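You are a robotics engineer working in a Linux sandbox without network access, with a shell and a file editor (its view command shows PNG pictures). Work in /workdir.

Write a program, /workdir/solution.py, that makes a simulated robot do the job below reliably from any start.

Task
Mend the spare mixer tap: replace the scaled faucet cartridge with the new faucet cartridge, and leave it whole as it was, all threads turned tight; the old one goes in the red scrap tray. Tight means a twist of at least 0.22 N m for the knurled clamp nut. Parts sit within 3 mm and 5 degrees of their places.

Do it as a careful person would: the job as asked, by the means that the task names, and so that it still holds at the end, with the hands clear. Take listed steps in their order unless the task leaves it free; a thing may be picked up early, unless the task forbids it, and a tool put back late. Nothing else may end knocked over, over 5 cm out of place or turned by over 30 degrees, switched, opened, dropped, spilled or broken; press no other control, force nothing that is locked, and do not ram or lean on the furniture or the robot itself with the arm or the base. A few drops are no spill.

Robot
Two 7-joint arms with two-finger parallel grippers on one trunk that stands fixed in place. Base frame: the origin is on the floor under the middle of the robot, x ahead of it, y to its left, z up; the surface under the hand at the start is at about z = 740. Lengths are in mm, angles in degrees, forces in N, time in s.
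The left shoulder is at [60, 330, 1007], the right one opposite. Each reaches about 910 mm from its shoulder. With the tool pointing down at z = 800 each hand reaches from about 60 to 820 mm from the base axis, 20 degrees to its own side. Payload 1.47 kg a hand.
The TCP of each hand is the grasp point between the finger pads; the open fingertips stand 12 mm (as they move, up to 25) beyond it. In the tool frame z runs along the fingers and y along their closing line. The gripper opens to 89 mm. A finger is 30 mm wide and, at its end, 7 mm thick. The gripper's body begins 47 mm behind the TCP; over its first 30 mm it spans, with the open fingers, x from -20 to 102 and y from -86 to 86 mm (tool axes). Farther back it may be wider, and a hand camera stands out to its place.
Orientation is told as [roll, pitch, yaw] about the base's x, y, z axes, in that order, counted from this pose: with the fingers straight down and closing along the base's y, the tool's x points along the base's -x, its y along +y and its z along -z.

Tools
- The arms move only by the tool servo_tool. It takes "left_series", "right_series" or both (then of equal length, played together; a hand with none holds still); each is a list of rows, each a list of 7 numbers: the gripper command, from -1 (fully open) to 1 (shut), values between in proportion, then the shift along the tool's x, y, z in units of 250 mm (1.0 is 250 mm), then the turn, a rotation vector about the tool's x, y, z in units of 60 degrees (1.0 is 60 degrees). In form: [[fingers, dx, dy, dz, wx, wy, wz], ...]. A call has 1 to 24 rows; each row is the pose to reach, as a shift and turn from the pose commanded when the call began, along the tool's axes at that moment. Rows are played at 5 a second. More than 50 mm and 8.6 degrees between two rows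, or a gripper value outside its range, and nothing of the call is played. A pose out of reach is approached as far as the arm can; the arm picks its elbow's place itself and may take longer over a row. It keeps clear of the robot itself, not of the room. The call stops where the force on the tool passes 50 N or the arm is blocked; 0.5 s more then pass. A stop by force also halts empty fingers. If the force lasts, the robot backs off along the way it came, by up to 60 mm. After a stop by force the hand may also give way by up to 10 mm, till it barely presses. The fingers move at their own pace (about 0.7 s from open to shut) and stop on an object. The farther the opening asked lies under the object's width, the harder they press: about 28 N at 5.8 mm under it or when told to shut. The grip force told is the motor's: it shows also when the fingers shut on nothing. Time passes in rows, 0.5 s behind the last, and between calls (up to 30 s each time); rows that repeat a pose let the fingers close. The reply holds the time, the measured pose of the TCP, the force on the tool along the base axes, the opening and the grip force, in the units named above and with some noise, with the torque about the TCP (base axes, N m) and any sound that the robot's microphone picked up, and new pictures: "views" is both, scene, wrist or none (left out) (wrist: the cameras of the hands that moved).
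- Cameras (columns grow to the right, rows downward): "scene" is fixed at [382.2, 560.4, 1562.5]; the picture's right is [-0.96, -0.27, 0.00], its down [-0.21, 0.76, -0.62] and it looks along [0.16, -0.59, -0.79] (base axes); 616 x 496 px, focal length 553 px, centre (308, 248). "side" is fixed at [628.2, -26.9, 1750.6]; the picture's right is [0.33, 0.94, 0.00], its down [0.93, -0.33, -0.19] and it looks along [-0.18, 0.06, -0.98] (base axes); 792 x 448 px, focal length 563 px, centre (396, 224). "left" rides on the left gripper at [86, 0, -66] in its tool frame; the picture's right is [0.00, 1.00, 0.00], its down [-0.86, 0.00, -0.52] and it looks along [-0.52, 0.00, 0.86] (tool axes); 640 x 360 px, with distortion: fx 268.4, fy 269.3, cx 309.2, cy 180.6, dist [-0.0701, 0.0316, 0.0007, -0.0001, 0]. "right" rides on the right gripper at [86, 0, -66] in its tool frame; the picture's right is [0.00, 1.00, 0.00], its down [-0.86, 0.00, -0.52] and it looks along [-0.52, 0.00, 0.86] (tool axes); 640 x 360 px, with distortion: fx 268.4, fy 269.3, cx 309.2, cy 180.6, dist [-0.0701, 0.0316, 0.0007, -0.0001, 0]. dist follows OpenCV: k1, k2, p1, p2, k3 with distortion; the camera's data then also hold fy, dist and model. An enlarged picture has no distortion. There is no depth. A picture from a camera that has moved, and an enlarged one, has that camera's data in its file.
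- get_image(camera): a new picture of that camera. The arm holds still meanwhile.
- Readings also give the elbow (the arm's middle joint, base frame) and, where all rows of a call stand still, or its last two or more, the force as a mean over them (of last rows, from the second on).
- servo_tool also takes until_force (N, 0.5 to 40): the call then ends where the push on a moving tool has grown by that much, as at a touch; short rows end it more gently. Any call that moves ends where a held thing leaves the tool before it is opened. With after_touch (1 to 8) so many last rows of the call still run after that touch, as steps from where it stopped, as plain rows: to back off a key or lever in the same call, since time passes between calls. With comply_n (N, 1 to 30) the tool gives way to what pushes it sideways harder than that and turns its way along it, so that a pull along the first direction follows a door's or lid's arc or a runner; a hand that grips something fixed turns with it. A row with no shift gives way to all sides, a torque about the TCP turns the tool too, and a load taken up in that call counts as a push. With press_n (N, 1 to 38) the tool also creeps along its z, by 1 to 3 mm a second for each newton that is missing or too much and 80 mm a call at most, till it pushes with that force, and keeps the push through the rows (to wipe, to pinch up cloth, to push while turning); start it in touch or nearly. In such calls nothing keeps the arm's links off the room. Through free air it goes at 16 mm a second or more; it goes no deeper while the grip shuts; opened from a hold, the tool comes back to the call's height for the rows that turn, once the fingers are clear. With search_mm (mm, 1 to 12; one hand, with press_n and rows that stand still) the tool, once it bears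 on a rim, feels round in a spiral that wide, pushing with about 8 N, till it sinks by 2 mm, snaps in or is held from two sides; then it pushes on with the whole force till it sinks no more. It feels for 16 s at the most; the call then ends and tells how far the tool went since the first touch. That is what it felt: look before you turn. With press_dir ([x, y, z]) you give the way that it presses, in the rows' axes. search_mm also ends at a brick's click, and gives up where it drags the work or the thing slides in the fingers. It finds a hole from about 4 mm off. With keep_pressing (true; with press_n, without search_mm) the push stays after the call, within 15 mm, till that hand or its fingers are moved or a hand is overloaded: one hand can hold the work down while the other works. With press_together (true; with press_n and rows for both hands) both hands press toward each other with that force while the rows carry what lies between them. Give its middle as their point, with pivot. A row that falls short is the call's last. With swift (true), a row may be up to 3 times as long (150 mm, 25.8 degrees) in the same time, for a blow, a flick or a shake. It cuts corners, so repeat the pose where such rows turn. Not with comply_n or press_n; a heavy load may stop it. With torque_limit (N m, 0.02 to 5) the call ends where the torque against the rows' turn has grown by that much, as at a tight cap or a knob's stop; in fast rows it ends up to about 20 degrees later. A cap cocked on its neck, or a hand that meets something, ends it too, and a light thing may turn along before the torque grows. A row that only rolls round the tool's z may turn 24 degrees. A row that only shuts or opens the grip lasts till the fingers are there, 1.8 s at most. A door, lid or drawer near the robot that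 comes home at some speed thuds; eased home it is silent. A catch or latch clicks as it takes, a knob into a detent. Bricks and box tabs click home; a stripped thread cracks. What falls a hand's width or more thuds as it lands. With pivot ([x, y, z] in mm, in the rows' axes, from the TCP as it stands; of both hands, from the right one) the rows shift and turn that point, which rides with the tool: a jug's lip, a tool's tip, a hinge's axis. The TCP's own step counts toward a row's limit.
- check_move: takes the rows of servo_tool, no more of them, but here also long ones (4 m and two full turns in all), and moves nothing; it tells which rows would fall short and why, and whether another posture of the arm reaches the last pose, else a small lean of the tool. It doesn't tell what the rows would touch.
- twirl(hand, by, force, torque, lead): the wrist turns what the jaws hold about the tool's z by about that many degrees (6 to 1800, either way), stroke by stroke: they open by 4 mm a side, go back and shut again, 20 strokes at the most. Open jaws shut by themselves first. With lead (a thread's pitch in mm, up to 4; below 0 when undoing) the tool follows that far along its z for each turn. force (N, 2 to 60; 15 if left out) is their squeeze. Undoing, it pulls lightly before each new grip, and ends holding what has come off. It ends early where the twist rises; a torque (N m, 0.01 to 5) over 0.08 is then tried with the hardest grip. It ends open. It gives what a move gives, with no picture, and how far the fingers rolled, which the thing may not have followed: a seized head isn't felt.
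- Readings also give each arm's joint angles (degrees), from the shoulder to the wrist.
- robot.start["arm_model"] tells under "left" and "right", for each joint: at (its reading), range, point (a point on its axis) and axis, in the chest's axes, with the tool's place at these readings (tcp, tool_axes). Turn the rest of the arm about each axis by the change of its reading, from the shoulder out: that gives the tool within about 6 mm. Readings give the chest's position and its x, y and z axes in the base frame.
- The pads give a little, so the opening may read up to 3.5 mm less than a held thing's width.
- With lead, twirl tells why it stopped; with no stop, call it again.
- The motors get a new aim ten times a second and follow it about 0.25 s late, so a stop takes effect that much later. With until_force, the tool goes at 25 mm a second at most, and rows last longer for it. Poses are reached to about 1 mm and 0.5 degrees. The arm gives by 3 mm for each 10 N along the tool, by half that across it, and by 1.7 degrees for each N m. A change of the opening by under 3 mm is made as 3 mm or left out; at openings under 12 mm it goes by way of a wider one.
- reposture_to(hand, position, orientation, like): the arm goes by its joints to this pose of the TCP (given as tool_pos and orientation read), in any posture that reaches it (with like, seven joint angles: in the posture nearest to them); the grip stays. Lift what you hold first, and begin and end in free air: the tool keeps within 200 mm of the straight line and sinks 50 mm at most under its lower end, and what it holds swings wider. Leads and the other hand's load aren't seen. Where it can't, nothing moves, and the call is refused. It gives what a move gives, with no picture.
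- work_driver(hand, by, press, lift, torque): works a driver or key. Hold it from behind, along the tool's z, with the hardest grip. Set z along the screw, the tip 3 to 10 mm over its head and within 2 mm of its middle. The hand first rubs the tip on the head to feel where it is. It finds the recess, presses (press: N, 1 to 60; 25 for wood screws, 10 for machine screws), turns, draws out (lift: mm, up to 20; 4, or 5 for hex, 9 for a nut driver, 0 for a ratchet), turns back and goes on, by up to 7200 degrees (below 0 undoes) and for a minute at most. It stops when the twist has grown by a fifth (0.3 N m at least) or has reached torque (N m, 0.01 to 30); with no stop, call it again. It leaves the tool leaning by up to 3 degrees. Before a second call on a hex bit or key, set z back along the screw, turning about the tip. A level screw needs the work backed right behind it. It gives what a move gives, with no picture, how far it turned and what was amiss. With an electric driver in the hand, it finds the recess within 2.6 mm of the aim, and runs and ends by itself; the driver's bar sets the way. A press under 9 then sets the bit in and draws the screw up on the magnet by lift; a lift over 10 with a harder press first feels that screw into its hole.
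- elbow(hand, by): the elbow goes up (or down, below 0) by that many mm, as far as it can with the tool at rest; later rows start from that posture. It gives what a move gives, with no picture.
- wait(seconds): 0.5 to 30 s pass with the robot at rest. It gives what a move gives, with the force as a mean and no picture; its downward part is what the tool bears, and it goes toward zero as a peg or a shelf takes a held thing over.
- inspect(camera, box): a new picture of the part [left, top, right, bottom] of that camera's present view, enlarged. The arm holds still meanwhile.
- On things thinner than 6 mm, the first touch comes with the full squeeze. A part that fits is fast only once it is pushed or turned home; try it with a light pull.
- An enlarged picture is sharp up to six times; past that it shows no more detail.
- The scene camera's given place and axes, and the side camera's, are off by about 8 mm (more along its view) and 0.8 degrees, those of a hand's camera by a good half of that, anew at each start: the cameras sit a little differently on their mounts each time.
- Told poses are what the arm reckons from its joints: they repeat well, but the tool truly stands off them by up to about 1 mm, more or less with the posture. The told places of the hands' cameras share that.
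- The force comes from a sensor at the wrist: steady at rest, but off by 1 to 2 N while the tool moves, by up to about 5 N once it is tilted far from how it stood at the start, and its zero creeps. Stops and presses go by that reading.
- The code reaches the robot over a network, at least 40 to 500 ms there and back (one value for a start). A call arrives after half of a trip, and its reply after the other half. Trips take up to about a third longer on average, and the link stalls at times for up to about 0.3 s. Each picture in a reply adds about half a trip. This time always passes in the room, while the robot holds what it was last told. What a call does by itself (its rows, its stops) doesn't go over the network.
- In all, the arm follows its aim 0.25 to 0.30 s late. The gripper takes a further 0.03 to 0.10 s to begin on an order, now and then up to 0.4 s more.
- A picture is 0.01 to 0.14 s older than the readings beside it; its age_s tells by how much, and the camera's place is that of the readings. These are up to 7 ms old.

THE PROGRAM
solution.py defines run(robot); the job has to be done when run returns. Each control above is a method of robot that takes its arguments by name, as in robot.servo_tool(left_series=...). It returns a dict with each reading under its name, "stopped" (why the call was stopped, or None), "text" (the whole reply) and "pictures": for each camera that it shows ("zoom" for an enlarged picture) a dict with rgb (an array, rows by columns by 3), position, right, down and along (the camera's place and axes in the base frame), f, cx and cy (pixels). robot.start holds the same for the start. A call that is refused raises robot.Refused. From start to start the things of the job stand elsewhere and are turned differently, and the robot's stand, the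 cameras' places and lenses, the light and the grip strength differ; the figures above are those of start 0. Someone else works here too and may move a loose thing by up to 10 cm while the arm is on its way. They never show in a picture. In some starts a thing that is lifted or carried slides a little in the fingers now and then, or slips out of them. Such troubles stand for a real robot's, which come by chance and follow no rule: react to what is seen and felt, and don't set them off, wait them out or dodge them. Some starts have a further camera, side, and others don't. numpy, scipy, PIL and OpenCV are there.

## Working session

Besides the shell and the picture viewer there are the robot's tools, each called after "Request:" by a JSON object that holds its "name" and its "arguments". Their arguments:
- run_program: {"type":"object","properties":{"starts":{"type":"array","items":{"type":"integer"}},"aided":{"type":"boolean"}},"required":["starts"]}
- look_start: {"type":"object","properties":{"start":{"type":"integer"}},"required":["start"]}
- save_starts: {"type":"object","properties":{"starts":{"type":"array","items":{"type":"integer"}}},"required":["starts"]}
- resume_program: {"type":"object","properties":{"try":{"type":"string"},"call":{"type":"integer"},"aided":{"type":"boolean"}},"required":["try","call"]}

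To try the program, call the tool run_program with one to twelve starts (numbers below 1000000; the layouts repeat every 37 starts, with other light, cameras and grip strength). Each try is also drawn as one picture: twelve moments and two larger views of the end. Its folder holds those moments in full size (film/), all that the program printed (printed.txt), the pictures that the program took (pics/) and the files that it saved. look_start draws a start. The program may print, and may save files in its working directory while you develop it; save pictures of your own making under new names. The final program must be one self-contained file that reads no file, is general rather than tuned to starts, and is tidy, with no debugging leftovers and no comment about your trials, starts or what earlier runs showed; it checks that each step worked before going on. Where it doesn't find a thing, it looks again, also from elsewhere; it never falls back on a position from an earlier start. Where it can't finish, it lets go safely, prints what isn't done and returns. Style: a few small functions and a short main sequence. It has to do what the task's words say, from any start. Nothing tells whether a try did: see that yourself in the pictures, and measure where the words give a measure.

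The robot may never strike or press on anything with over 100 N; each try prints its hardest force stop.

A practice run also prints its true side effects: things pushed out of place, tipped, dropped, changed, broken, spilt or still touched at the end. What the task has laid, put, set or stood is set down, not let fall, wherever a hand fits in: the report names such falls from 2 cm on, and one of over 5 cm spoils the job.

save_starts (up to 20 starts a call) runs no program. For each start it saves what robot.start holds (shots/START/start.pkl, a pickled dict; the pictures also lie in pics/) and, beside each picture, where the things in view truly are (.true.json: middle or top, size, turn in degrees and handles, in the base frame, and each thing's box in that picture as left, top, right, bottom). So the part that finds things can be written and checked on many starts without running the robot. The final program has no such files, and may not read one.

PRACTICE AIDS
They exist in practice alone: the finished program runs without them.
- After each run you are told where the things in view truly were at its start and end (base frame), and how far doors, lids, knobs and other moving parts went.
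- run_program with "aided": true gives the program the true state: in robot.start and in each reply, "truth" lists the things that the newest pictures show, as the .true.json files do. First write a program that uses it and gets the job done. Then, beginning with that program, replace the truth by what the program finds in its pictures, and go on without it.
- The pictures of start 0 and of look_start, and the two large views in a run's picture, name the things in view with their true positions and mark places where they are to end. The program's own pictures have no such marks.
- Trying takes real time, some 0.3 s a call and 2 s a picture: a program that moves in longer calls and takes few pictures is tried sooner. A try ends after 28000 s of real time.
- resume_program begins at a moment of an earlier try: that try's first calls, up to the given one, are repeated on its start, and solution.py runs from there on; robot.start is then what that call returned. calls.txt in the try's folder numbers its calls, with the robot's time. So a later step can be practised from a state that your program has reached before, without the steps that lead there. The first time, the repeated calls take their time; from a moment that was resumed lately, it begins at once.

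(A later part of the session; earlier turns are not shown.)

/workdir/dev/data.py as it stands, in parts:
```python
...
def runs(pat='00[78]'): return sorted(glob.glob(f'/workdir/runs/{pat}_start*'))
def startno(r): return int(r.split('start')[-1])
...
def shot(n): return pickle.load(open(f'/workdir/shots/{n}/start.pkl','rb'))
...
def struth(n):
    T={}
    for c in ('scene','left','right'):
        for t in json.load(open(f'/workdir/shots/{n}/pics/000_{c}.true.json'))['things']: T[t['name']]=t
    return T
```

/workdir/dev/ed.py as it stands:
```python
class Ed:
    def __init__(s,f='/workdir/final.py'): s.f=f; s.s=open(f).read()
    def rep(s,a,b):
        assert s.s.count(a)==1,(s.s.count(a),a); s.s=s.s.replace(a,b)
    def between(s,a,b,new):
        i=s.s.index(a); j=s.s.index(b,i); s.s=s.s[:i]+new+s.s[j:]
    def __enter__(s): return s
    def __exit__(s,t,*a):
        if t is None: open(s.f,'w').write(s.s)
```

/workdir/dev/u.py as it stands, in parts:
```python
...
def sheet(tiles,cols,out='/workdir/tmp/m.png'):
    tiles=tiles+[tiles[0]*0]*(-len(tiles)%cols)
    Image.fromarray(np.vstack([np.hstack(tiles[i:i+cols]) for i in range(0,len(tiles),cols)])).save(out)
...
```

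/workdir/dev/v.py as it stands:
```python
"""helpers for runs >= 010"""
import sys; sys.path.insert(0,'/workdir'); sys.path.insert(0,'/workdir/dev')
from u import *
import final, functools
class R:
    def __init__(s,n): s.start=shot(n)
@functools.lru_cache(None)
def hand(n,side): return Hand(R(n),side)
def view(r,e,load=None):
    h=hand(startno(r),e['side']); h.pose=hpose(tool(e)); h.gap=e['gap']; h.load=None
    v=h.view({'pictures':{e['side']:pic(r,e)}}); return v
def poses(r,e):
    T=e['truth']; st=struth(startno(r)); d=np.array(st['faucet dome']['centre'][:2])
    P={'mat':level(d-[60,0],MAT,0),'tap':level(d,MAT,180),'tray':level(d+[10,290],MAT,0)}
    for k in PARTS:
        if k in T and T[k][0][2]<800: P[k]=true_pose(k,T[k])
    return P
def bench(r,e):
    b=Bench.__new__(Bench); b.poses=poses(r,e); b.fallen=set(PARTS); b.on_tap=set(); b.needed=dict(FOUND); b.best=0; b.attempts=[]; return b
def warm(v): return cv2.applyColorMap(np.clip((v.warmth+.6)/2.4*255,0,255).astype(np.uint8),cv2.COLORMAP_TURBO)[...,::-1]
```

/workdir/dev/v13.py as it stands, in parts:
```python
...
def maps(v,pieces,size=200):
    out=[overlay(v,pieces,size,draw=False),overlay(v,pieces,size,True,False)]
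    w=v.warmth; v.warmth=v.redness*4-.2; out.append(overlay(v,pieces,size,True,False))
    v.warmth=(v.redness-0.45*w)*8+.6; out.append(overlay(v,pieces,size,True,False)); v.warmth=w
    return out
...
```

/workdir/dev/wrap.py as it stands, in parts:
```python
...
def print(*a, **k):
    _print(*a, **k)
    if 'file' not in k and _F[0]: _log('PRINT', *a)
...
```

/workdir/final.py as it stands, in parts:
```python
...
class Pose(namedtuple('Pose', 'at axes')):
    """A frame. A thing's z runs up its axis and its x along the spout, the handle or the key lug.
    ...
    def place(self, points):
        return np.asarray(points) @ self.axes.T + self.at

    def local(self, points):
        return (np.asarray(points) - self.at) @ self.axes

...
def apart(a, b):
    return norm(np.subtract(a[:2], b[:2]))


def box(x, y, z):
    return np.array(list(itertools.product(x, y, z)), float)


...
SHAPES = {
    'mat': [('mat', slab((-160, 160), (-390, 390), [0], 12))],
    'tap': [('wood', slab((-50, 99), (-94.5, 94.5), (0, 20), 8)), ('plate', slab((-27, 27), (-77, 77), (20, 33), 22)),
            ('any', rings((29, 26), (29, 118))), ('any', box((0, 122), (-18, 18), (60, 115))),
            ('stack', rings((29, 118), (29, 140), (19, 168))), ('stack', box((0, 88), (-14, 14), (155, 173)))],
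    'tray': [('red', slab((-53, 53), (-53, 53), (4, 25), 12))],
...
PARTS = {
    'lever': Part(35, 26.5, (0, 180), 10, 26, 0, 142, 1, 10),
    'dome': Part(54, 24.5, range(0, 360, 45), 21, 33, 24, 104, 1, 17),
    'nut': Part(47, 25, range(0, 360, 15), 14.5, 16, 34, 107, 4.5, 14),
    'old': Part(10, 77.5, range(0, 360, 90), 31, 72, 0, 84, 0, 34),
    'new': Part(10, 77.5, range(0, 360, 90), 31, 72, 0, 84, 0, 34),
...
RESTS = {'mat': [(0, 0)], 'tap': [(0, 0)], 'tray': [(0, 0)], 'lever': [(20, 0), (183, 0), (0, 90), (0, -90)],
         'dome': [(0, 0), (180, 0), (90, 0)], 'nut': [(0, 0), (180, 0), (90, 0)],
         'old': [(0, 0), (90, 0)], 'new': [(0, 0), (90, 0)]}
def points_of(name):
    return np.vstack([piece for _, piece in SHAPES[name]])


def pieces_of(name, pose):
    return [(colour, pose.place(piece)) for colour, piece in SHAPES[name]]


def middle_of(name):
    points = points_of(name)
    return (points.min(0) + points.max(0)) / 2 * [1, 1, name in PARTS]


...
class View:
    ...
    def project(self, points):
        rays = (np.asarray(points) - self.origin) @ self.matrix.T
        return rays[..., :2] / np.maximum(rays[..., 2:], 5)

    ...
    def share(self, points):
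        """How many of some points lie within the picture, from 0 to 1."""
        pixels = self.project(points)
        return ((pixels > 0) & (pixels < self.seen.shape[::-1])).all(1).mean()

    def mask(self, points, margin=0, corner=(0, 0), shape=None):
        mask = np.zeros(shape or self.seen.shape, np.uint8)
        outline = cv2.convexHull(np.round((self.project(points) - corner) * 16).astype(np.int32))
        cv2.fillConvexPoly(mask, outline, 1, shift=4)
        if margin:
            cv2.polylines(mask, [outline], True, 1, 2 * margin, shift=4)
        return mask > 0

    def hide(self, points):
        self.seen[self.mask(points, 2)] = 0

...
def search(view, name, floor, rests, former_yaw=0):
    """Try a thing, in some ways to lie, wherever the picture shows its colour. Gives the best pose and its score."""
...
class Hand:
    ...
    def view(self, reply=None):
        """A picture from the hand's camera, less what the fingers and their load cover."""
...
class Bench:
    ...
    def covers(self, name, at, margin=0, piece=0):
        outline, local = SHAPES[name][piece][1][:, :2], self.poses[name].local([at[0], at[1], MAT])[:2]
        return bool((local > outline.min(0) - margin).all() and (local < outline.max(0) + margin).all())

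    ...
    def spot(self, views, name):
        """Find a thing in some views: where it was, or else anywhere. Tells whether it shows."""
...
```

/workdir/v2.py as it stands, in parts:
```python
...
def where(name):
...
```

View /workdir/tmp/m.png

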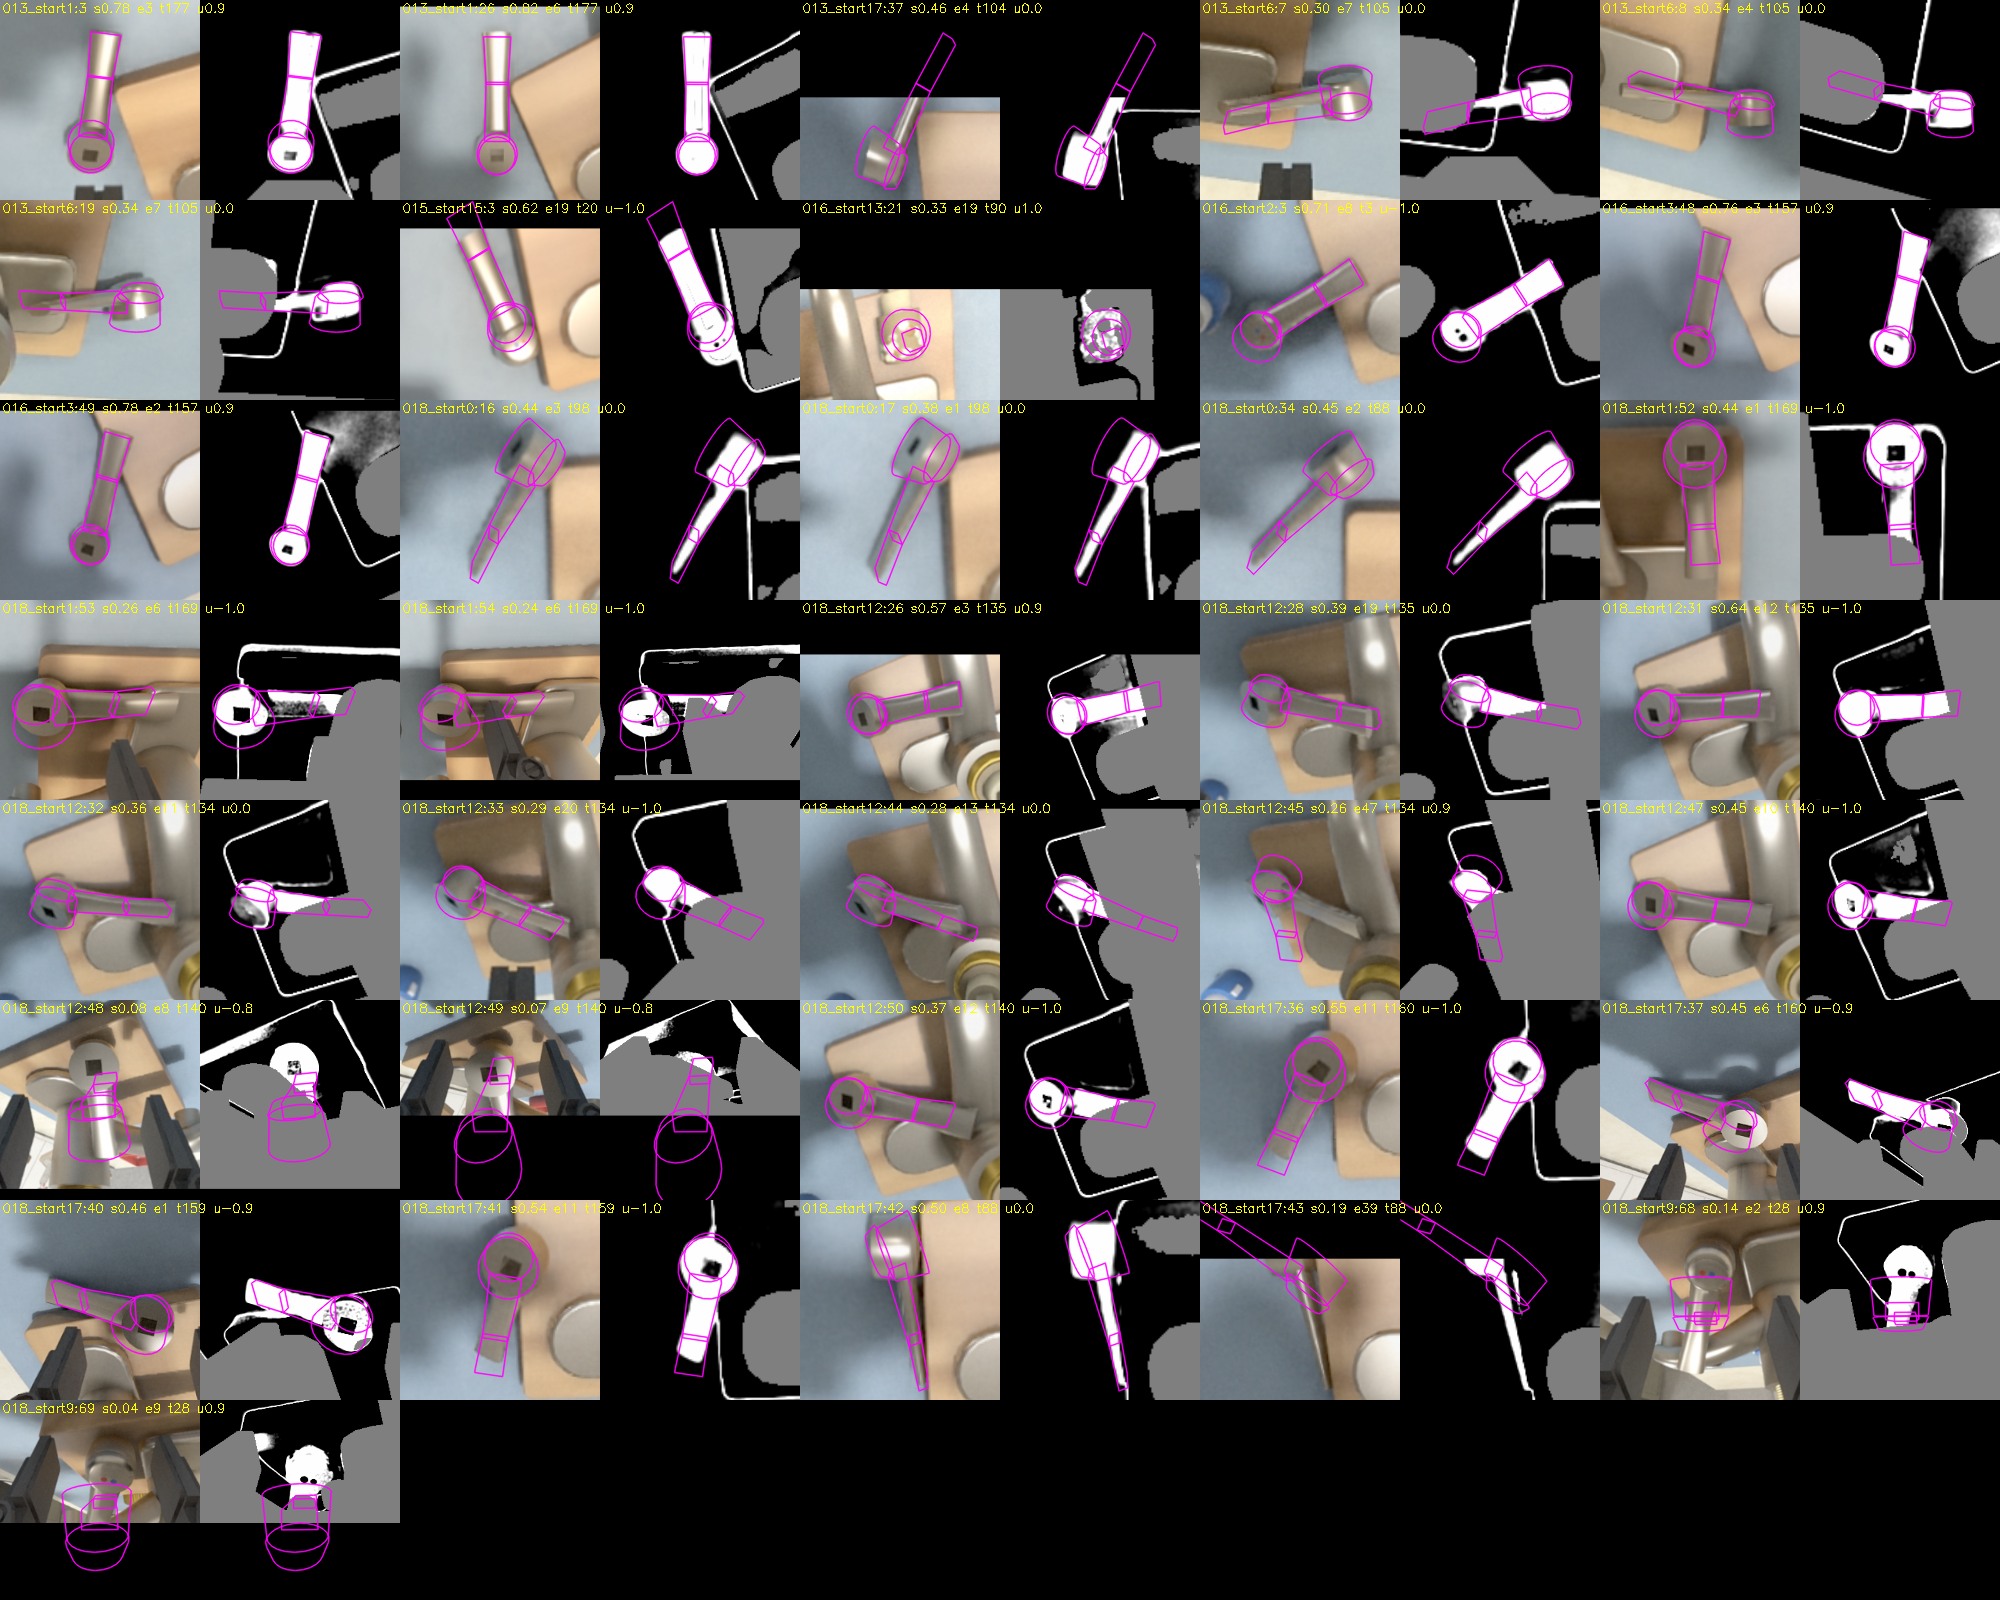

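```bash
cd /workdir/dev && cat > v23.py <<'EOF'
from v import *
T=[]
for n in range(20):
    s=shot(n); d=np.array(struth(n)['faucet dome']['centre'][:2]); ims=[]
    X,Y=np.meshgrid(np.arange(-340,300,2.6),np.arange(-680,640,2.6),indexing='ij')
    P=np.stack([X+d[0],Y+d[1],X*0+740],-1)
    for side in ('right','left'):
        v=hand(n,side).first_view; px=v.project(P).astype(np.float32); ims.append(cv2.remap(v.rgb,px[...,0],px[...,1],cv2.INTER_LINEAR))
    im=np.ascontiguousarray(np.where((Y<0)[...,None],ims[0],ims[1]))
    cv2.rectangle(im,(int((-520+680)/2.6),int((-250+340)/2.6)),(int((520+680)/2.6),int((160+340)/2.6)),(255,0,255),1)
    cv2.putText(im,f'{n} {d.round()}',(4,14),0,.5,(255,255,0),1); T.append(im)
sheet(T,4)
EOF
python v23.py
```

```text
(no output)
```

View /workdir/tmp/m.png

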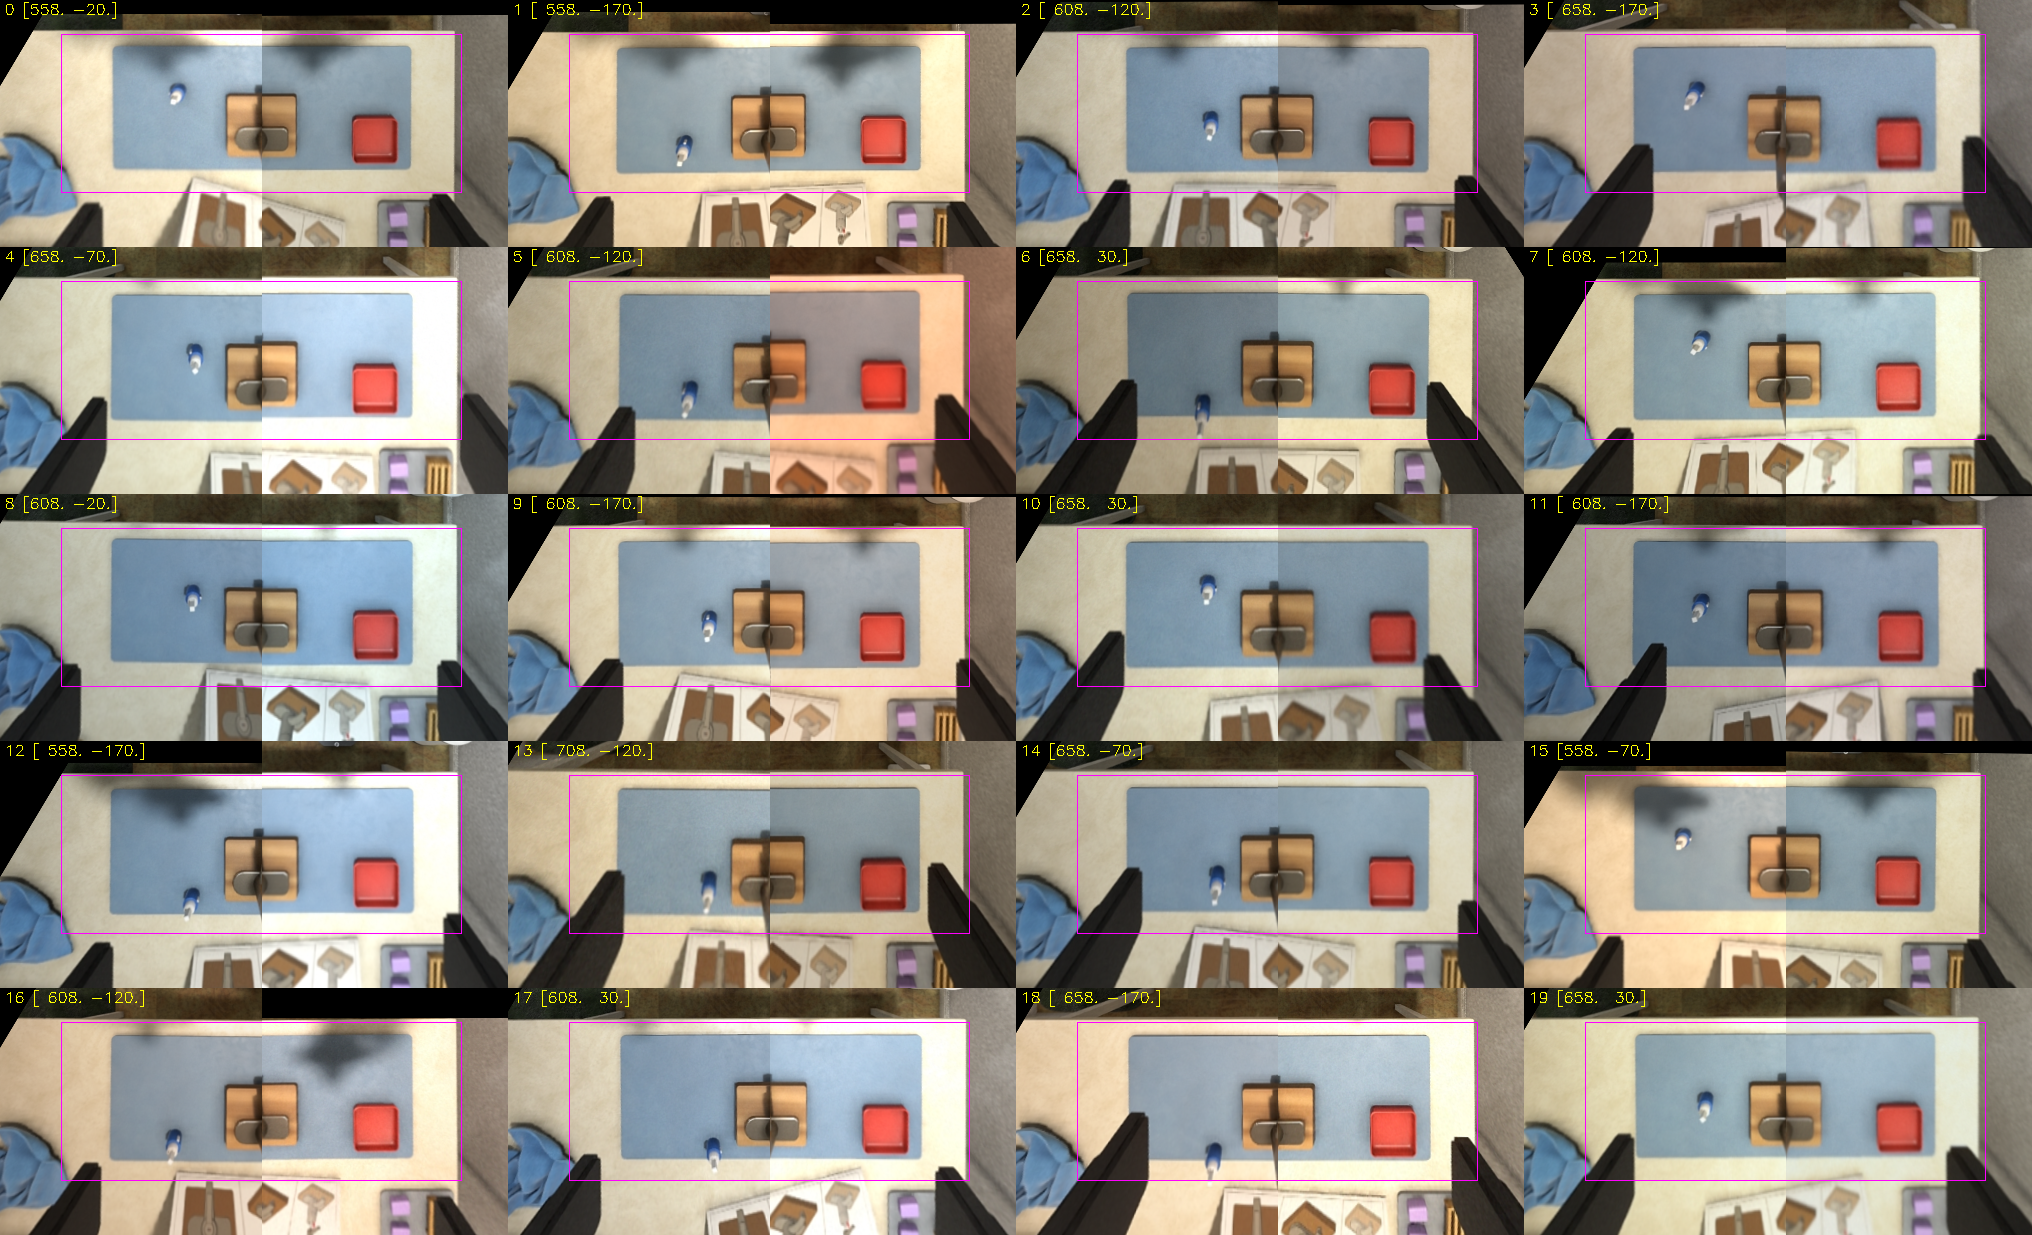

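```bash
cd /workdir/dev && python - <<'EOF'
from ed import Ed
with Ed() as e:
    e.rep("""MAT = 748.0         # height of the work mat
""","""TABLE = 740.0       # height of the table
MAT = 748.0         # and of the work mat on it
""")
    e.rep("""        self.glaring, self.seen = glare > -1, np.ones_like(red)
""","""        self.light, self.glaring, self.seen = logs[..., 1], glare > -1, np.ones_like(red)
""")
    e.between("    def floor(self, name, at):","    def spot(self",'''    def floor(self, name, at):
        """The height at which a thing would lie at a place, or None where it is not sought."""
        if name != 'mat' and not self.covers('mat', at):
            return TABLE if name in self.fallen and (abs(self.poses['mat'].local([*at[:2], MAT])) < SURROUND).all() else None
        ledges = (('tap', 10, 0, 20), ('tap', 0, 1, 33), ('tray', 0, 0, 4)) * (name in PARTS)
        return MAT + max((rise for other, *zone, rise in ledges if self.covers(other, at, *zone)), default=0)

    def screen(self, view, name):
        """Blank out of a view what could be taken for a part, and suit its colours to the ground that they show against."""
        mat, base, tray = (view.mask(self.poses[ground].place(SHAPES[ground][0][1] * size))
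                           for ground, size in (('mat', 0.97), ('tap', 1), ('tray', 1)))
        near = view.mask(self.poses['mat'].place(box((-1, 1), (-1, 1), (0, 1)) * SURROUND)) * (name in self.fallen)
        view.seen *= (mat | near) & ~((base | tray) & view.glaring)
        view.against_wood(base)
        view.against_table(~mat & ~base)
        grounds = ('mat', 'red', 'wood') + ('plate',) * (name not in ('lever', 'dome'))
        for other, pose in self.poses.items():
            for colour, piece in pieces_of(other, pose):
                if other != name and colour not in grounds:
                    view.hide(piece)

''')
    e.rep("""    def match(self, pieces, rim=3.0):""",'''    def recolour(self, where, **maps):
        self.maps.update({colour: np.where(where, new, self.maps[colour]) for colour, new in maps.items()})

    def against_wood(self, where):
        """On wood, metal has to be cooler than it, and khaki greener."""
        metal = np.clip((0.6 - self.warmth) / 0.04, -1, self.maps['metal'])
        khaki = np.clip((0.43 * self.warmth - self.redness) / 0.02, -1, self.maps['khaki'])
        self.recolour(where, metal=metal, wall=metal.clip(0, 0.5), hole=-metal, khaki=khaki)

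    def against_table(self, where):
        """The table has the colour of metal and khaki. They are darker, and their edges are sharper than a shadow's."""
        shade = cv2.GaussianBlur(self.light, (0, 0), SIG * self.focal / (self.origin[2] - TABLE)) - self.light
        dark = np.clip((shade - shade.clip(-DZ, DZ)) / SAT, -1, 4 * self.maps['wall'] - 1)
        self.recolour(where, metal=dark, wall=dark, khaki=dark, hole=0, white=0)

    def match(self, pieces, rim=3.0):''')
    e.rep("""        self.yellow = np.clip((0.43 * self.warmth - self.redness) / 0.02, -1, 1)
""","")
    e.rep("""LUG = box(""","""SIG, DZ, SAT = 6, 0.03, 0.08
SURROUND = np.array([195, 490, 10])     # half the size of the mat with the bare table round it
LUG = box(""")
    e.rep("np.arange(-600, 500, step)","np.arange(-680, 540, step)")
EOF
cat > off.py <<'EOF'
from hard import *
import final
POS=[('018_start2','lever',50,88),('018_start2','dome',8,88),('018_start3','lever',45,80),('018_start13','new',68,82),('015_start3','dome',17,19)]
def uniq(r,idx):
    L=log(r); seen=[]
    for i in idx:
        e=L[i]; k=np.array(e['pos']+e['ori'])
        if e['pos'][2]>900 and not any(abs(k-q).max()<15 for q in seen): seen.append(k); yield i
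def pos():
    out=[]
    for r,k,lo,hi in POS:
        r='/workdir/runs/'+r; L=log(r); t=L[hi]['truth'][k]
        for i in uniq(r,range(lo,hi+1)):
            v=view(r,L[i]); c=np.array(t[0])
            if v.share(c[None])==1 and v.seen[tuple(v.project(c).astype(int)[::-1])] and norm(v.origin-c)<480: out.append((r,i,k,t))
    return out
def neg():
    out=[]
    for r in runs('018')+runs('016'):
        L=log(r); d=np.array(struth(startno(r))['faucet dome']['centre'][:2])
        if r.endswith(('018_start2','018_start3')): continue
        idx=[i for i in uniq(r,range(len(L))) if abs(L[i]['pos'][1]-d[1])>230 or L[i]['pos'][0]-d[0]>20]
        out+=[(r,i,('lever','dome','old','new','nut')[(j+startno(r))%5],None) for j,i in enumerate(idx[::2])]
    return out
def one(a):
    (r,i,k,t),par=a; final.SIG,final.DZ,final.SAT=par
    e=log(r)[i]; b=bench(r,e); own=b.poses.pop(k,None); v=view(r,e); b.screen(v,k)
    if t is None and own: v.hide(own.place(points_of(k))); v.hide(own.at+box((-50,50),(-50,50),(0,30)))
    def floor(at):
        f=b.floor(k,at)
        if t is None: return f if not b.covers('mat',at,-20) else None
        return f if apart(at,t[0])<90 else None
    p,sc=search(v,k,floor,RESTS[k])
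    return ((r,i,k,'off' if t else 'neg','far'),sc,apart(p.place(middle_of(k)),t[0]) if t and p else 999,True,tuple(p) if p else None)
if __name__=='__main__':
    cv2.setNumThreads(1); A,B=pos(),neg(); print(len(A),len(B))
    for par in eval(sys.argv[1]):
        with mp.Pool(2) as P: R=P.map(one,[(a,par) for a in A+B],4)
        pickle.dump(R,open('../tmp/off.pkl','wb')); print(par)
        for k in PARTS:
            print('  ',k,'pos',' '.join(f'{sc:.2f}/{err:.0f}' for s,sc,err,_,_ in R if s[2]==k and s[3]=='off'),'| neg',np.sort([sc for s,sc,*_ in R if s[2]==k and s[3]=='neg'])[::-1][:7].round(2))
EOF
time OMP_NUM_THREADS=1 python off.py "[(6,.03,.08)]"
```

```text
16 103
(6, 0.03, 0.08)
   lever pos 0.26/4 0.40/5 0.34/3 0.27/11 0.32/7 0.28/11 | neg [0.33 0.19 0.19 0.18 0.14 0.14 0.14]
   dome pos 0.20/10 0.20/8 0.31/11 0.39/3 0.48/4 | neg [0.36 0.28 0.15 0.15 0.15 0.14 0.08]
   nut pos  | neg [0.69 0.68 0.68 0.68 0.66 0.64 0.62]
   old pos  | neg [0.32 0.17 0.16 0.13 0.12 0.12 0.1 ]
   new pos 0.53/31 0.48/8 0.47/8 0.38/32 0.52/29 | neg [-1 -1 -1 -1 -1 -1 -1]
real	1m3.874s
user	1m57.931s
sys	0m0.740s
```

```bash
cd /workdir/dev && cat > offshow.py <<'EOF'
from hard import *
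import final
final.SIG,final.DZ,final.SAT=eval(sys.argv[2]) if len(sys.argv)>2 else (6,.03,.08)
R=pickle.load(open(f'../tmp/off.pkl','rb')); cond=eval('lambda k,kd,sc,err:'+sys.argv[1]); T=[]
for (r,i,k,kd,fn),sc,err,ok,p in R:
    if not p or not cond(k,kd,sc,err): continue
    e=log(r)[i]; b=bench(r,e); b.poses.pop(k,None); v=view(r,e); b.screen(v,k); c=Pose(*p).place(middle_of(k))
    pcs=pieces_of(k,Pose(*p))
    pts=v.project(c+box((-55,55),(-55,55),[0])); cc=pts.mean(0); h=np.ptp(pts,axis=0).max()*.55; S=200; kk=S/2/h; A=np.array([[kk,0,S/2-kk*cc[0]],[0,kk,S/2-kk*cc[1]]])
    m=v.maps[{'nut':'brass','old':'khaki','new':'blue'}.get(k,'metal')]*v.seen
    ims=[]
    for src in ((255*(v.rgb/255.)**.6).astype(np.uint8),np.repeat(((m+1)*127).astype(np.uint8)[...,None],3,2)):
        im=cv2.warpAffine(np.ascontiguousarray(src),A,(S,S))
        for _,q in pcs*len(ims): cv2.polylines(im,[cv2.convexHull(np.round((v.project(q)*kk+A[:,2])*16).astype(np.int32))],True,(255,0,255),1,cv2.LINE_AA,4)
        ims.append(im)
    im=np.hstack(ims); cv2.putText(im,f'{r[-11:].strip("/s")}:{i} {k} s{sc:.2f} e{err:.0f} u{p[1][2,2]:.1f}',(2,12),0,.42,(255,255,0),1); T.append(im)
print(len(T)); sheet(T[:40],5)
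EOF
python offshow.py "kd=='off' or sc>(.6 if k=='nut' else .17)"
```

```text
31
```

View /workdir/tmp/m.png

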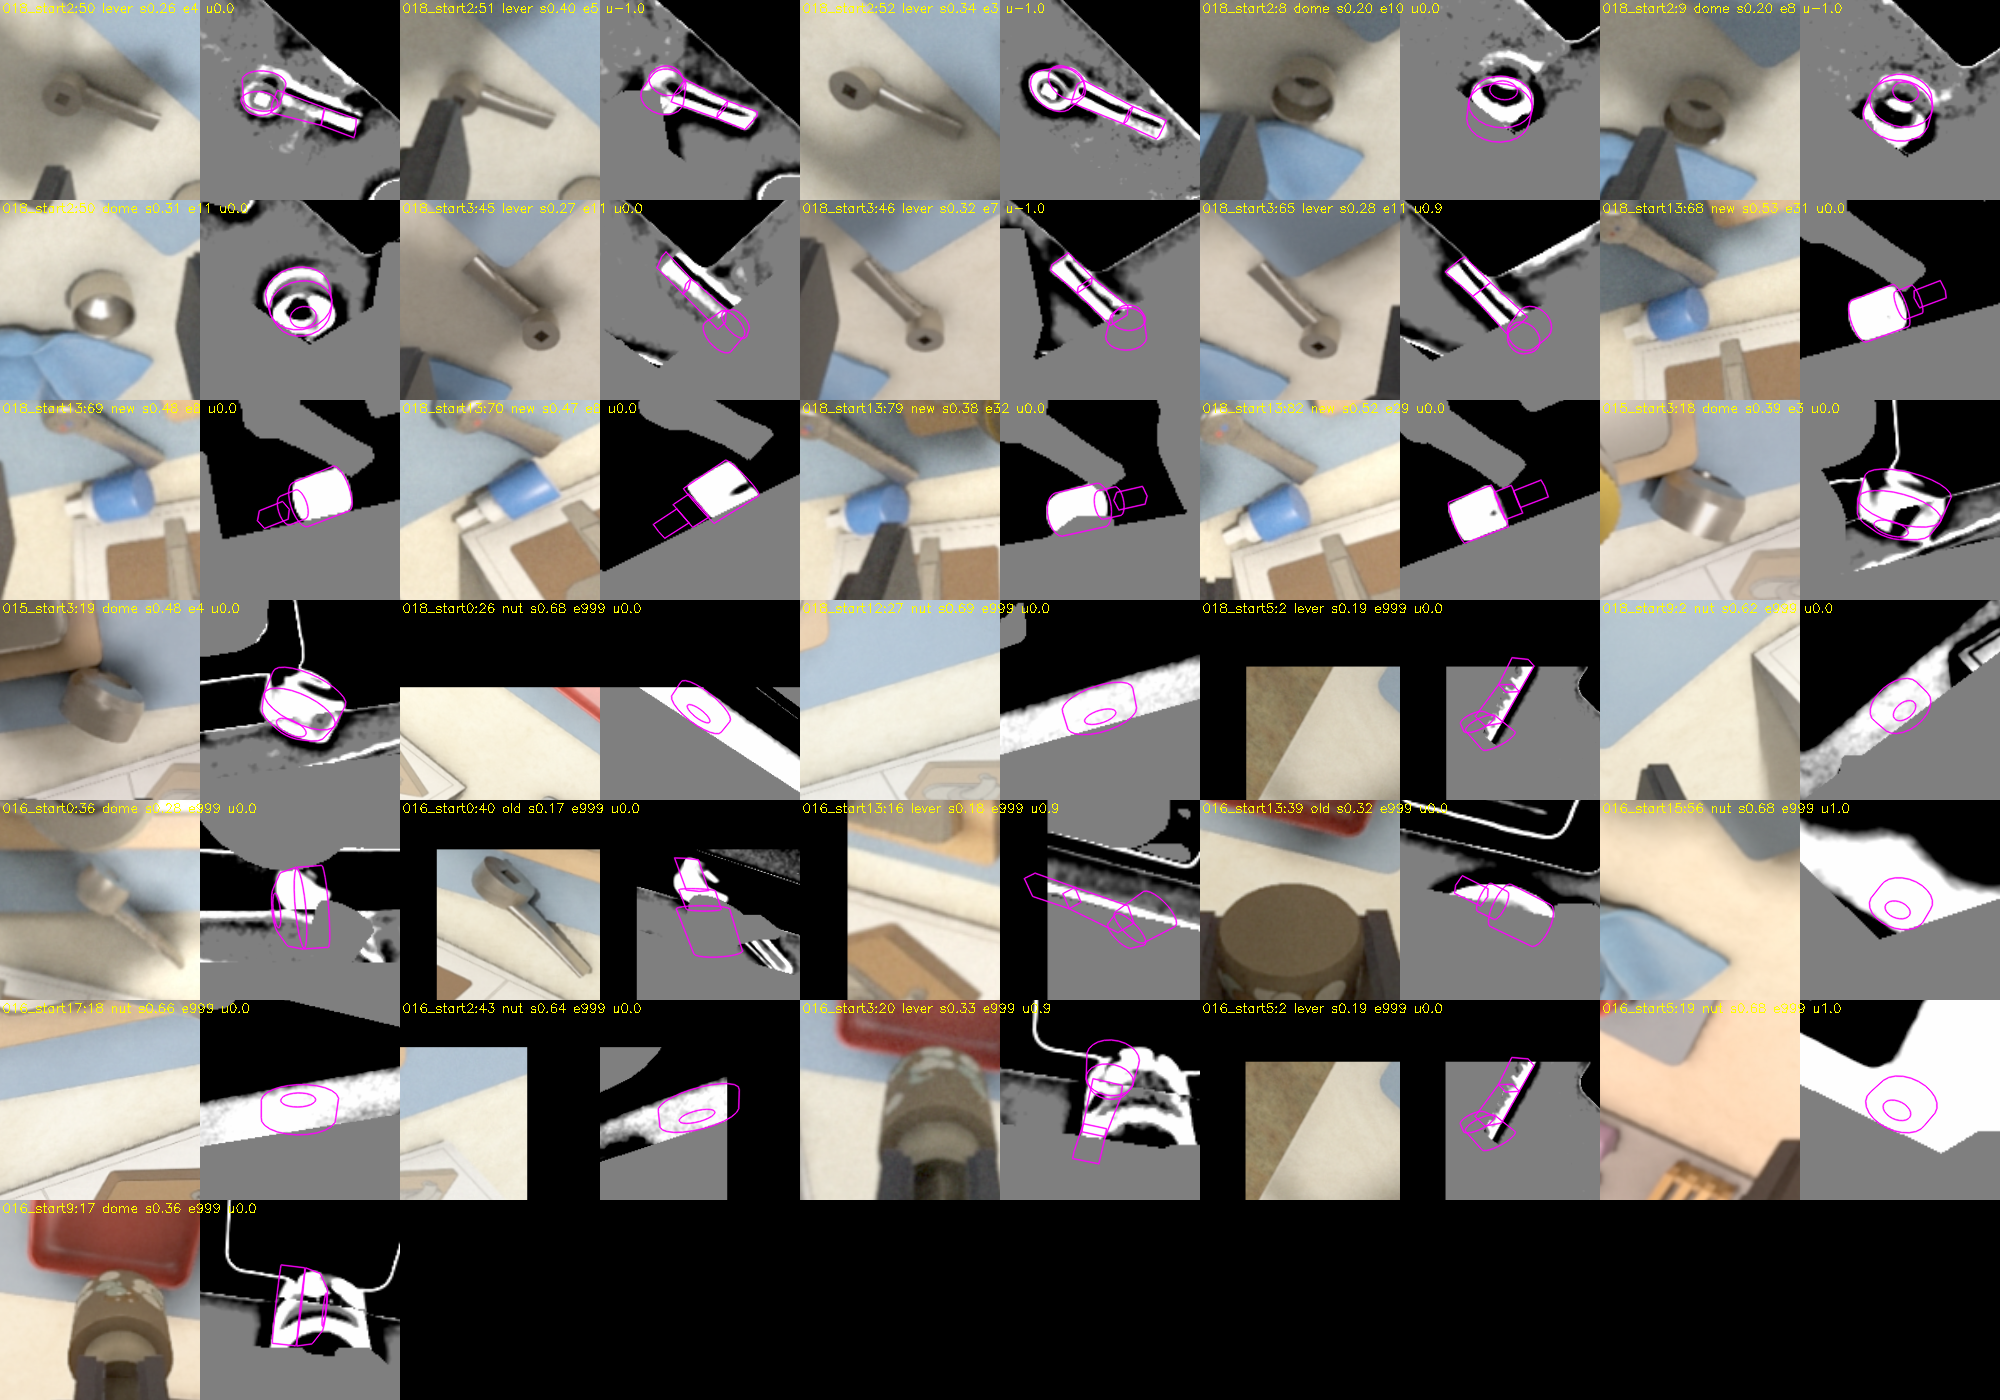

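```bash
cd /workdir/dev && python - <<'EOF'
from ed import Ed
with Ed() as e:
    e.between("    def against_table(self, where):","    def match(self",'''    def against_table(self, where):
        """The table has the colour of metal and khaki. They are darker, and their edges are sharper than a shadow's."""
        scale = self.focal / (self.origin[2] - TABLE)
        shade = cv2.GaussianBlur(self.light, (0, 0), SIG * scale) - self.light
        dark = np.clip((shade - shade.clip(-DZ, DZ)) / SAT[0], -1, 4 * self.maps['wall'] - 1) * where
        filled = cv2.morphologyEx(dark, cv2.MORPH_CLOSE, cv2.getStructuringElement(cv2.MORPH_ELLIPSE, [int(SAT[1] * scale) | 1] * 2))
        dark = np.where(filled > 0.5, filled, dark)
        self.recolour(where, metal=dark, wall=dark, khaki=dark, hole=0, white=0, brass=-self.maps['bore'])

''')
    e.rep("SIG, DZ, SAT = 6, 0.03, 0.08","SIG, DZ, SAT = 6, 0.03, (0.08, 20)")
    e.rep("box((-1, 1), (-1, 1), (0, 1)) * SURROUND","box((-1, 1.1), (-1, 1), (0, 1)) * SURROUND")
    e.rep("SURROUND = np.array([195, 490, 10])","SURROUND = np.array([192, 490, 20])")
EOF
sed -i "s/if e\['pos'\]\[2\]>900 and/if e['pos'][2]>900 and not (8<e['gap']<12 and 'scrap' in e['tag']+'scrap') and/" off.py
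time OMP_NUM_THREADS=1 python off.py "[(6,.03,(.08,12)),(6,.03,(.08,30)),(4,.02,(.05,24)),(8,.04,(.08,20))]"
```

```text
16 103
(6, 0.03, (0.08, 12))
   lever pos 0.59/5 0.68/5 0.68/3 0.56/9 0.70/8 0.60/6 | neg [0.47 0.27 0.25 0.25 0.25 0.23 0.22]
   dome pos 0.24/9 0.23/12 0.48/12 0.39/2 0.48/6 | neg [0.28 0.18 0.16 0.16 0.14 0.14 0.14]
   nut pos  | neg [-1 -1 -1 -1 -1 -1 -1]
   old pos  | neg [0.35 0.24 0.23 0.21 0.17 0.14 0.12]
   new pos 0.56/8 0.52/28 0.50/8 0.38/32 0.56/29 | neg [ 0.02 -1.   -1.   -1.   -1.   -1.   -1.  ]
(6, 0.03, (0.08, 30))
   lever pos 0.72/4 0.71/4 0.76/3 0.59/14 0.66/8 0.59/6 | neg [0.72 0.69 0.68 0.68 0.68 0.66 0.64]
   dome pos 0.71/5 0.72/6 0.71/20 0.73/47 0.56/6 | neg [0.66 0.59 0.55 0.55 0.55 0.29 0.21]
   nut pos  | neg [-1 -1 -1 -1 -1 -1 -1]
   old pos  | neg [0.72 0.71 0.7  0.67 0.65 0.65 0.58]
   new pos 0.56/8 0.52/28 0.50/8 0.38/32 0.56/29 | neg [ 0.02 -1.   -1.   -1.   -1.   -1.   -1.  ]
(4, 0.02, (0.05, 24))
   lever pos 0.74/2 0.72/4 0.76/4 0.59/9 0.68/9 0.61/6 | neg [0.69 0.68 0.66 0.66 0.66 0.66 0.64]
   dome pos 0.72/8 0.72/10 0.72/20 0.62/24 0.60/5 | neg [0.65 0.57 0.54 0.52 0.5  0.28 0.26]
   nut pos  | neg [-1 -1 -1 -1 -1 -1 -1]
   old pos  | neg [0.7  0.63 0.61 0.6  0.57 0.57 0.53]
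   new pos 0.56/8 0.52/28 0.50/8 0.38/32 0.56/29 | neg [ 0.02 -1.   -1.   -1.   -1.   -1.   -1.  ]
(8, 0.04, (0.08, 20))
   lever pos 0.72/6 0.71/4 0.76/3 0.58/8 0.69/7 0.60/6 | neg [0.56 0.54 0.52 0.43 0.34 0.34 0.34]
   dome pos 0.71/6 0.72/10 0.71/19 0.60/9 0.53/3 | neg [0.37 0.29 0.28 0.27 0.26 0.26 0.26]
   nut pos  | neg [-1 -1 -1 -1 -1 -1 -1]
   old pos  | neg [0.58 0.44 0.44 0.43 0.43 0.36 0.33]
   new pos 0.56/8 0.52/28 0.50/8 0.38/32 0.56/29 | neg [ 0.02 -1.   -1.   -1.   -1.   -1.   -1.  ]
real	3m43.975s
user	7m6.047s
sys	0m2.089s
```

```bash
cd /workdir/dev && python - <<'EOF'
from ed import Ed
with Ed() as e:
    e.rep("""filled = cv2.morphologyEx(dark, cv2.MORPH_CLOSE, cv2""","""filled = cv2.morphologyEx(cv2.medianBlur(dark, 5), cv2.MORPH_CLOSE, cv2""")
EOF
time OMP_NUM_THREADS=1 python off.py "[(8,.05,(.08,20)),(8,.04,(.08,16))]"; python offshow.py "kd=='off' and k!='new' or kd=='neg' and sc>.28" "(8,.04,(.08,16))"
```

```text
16 103
(8, 0.05, (0.08, 20))
   lever pos 0.69/6 0.69/4 0.72/3 0.57/19 0.68/6 0.60/6 | neg [0.52 0.4  0.38 0.38 0.3  0.29 0.27]
   dome pos 0.67/12 0.72/13 0.70/17 0.50/9 0.51/2 | neg [0.36 0.28 0.25 0.25 0.21 0.2  0.19]
   nut pos  | neg [-1 -1 -1 -1 -1 -1 -1]
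   old pos  | neg [0.43 0.42 0.4  0.37 0.37 0.36 0.29]
   new pos 0.56/8 0.52/28 0.50/8 0.38/32 0.56/29 | neg [ 0.02 -1.   -1.   -1.   -1.   -1.   -1.  ]
(8, 0.04, (0.08, 16))
   lever pos 0.66/6 0.69/5 0.66/3 0.56/8 0.70/7 0.60/6 | neg [0.51 0.28 0.28 0.27 0.26 0.26 0.24]
   dome pos 0.67/6 0.71/15 0.69/17 0.42/6 0.51/2 | neg [0.28 0.25 0.23 0.23 0.22 0.2  0.2 ]
   nut pos  | neg [-1 -1 -1 -1 -1 -1 -1]
   old pos  | neg [0.42 0.29 0.29 0.21 0.19 0.19 0.18]
   new pos 0.56/8 0.52/28 0.50/8 0.38/32 0.56/29 | neg [ 0.02 -1.   -1.   -1.   -1.   -1.   -1.  ]
17
real	1m53.798s
user	3m35.678s
sys	0m1.142s
```

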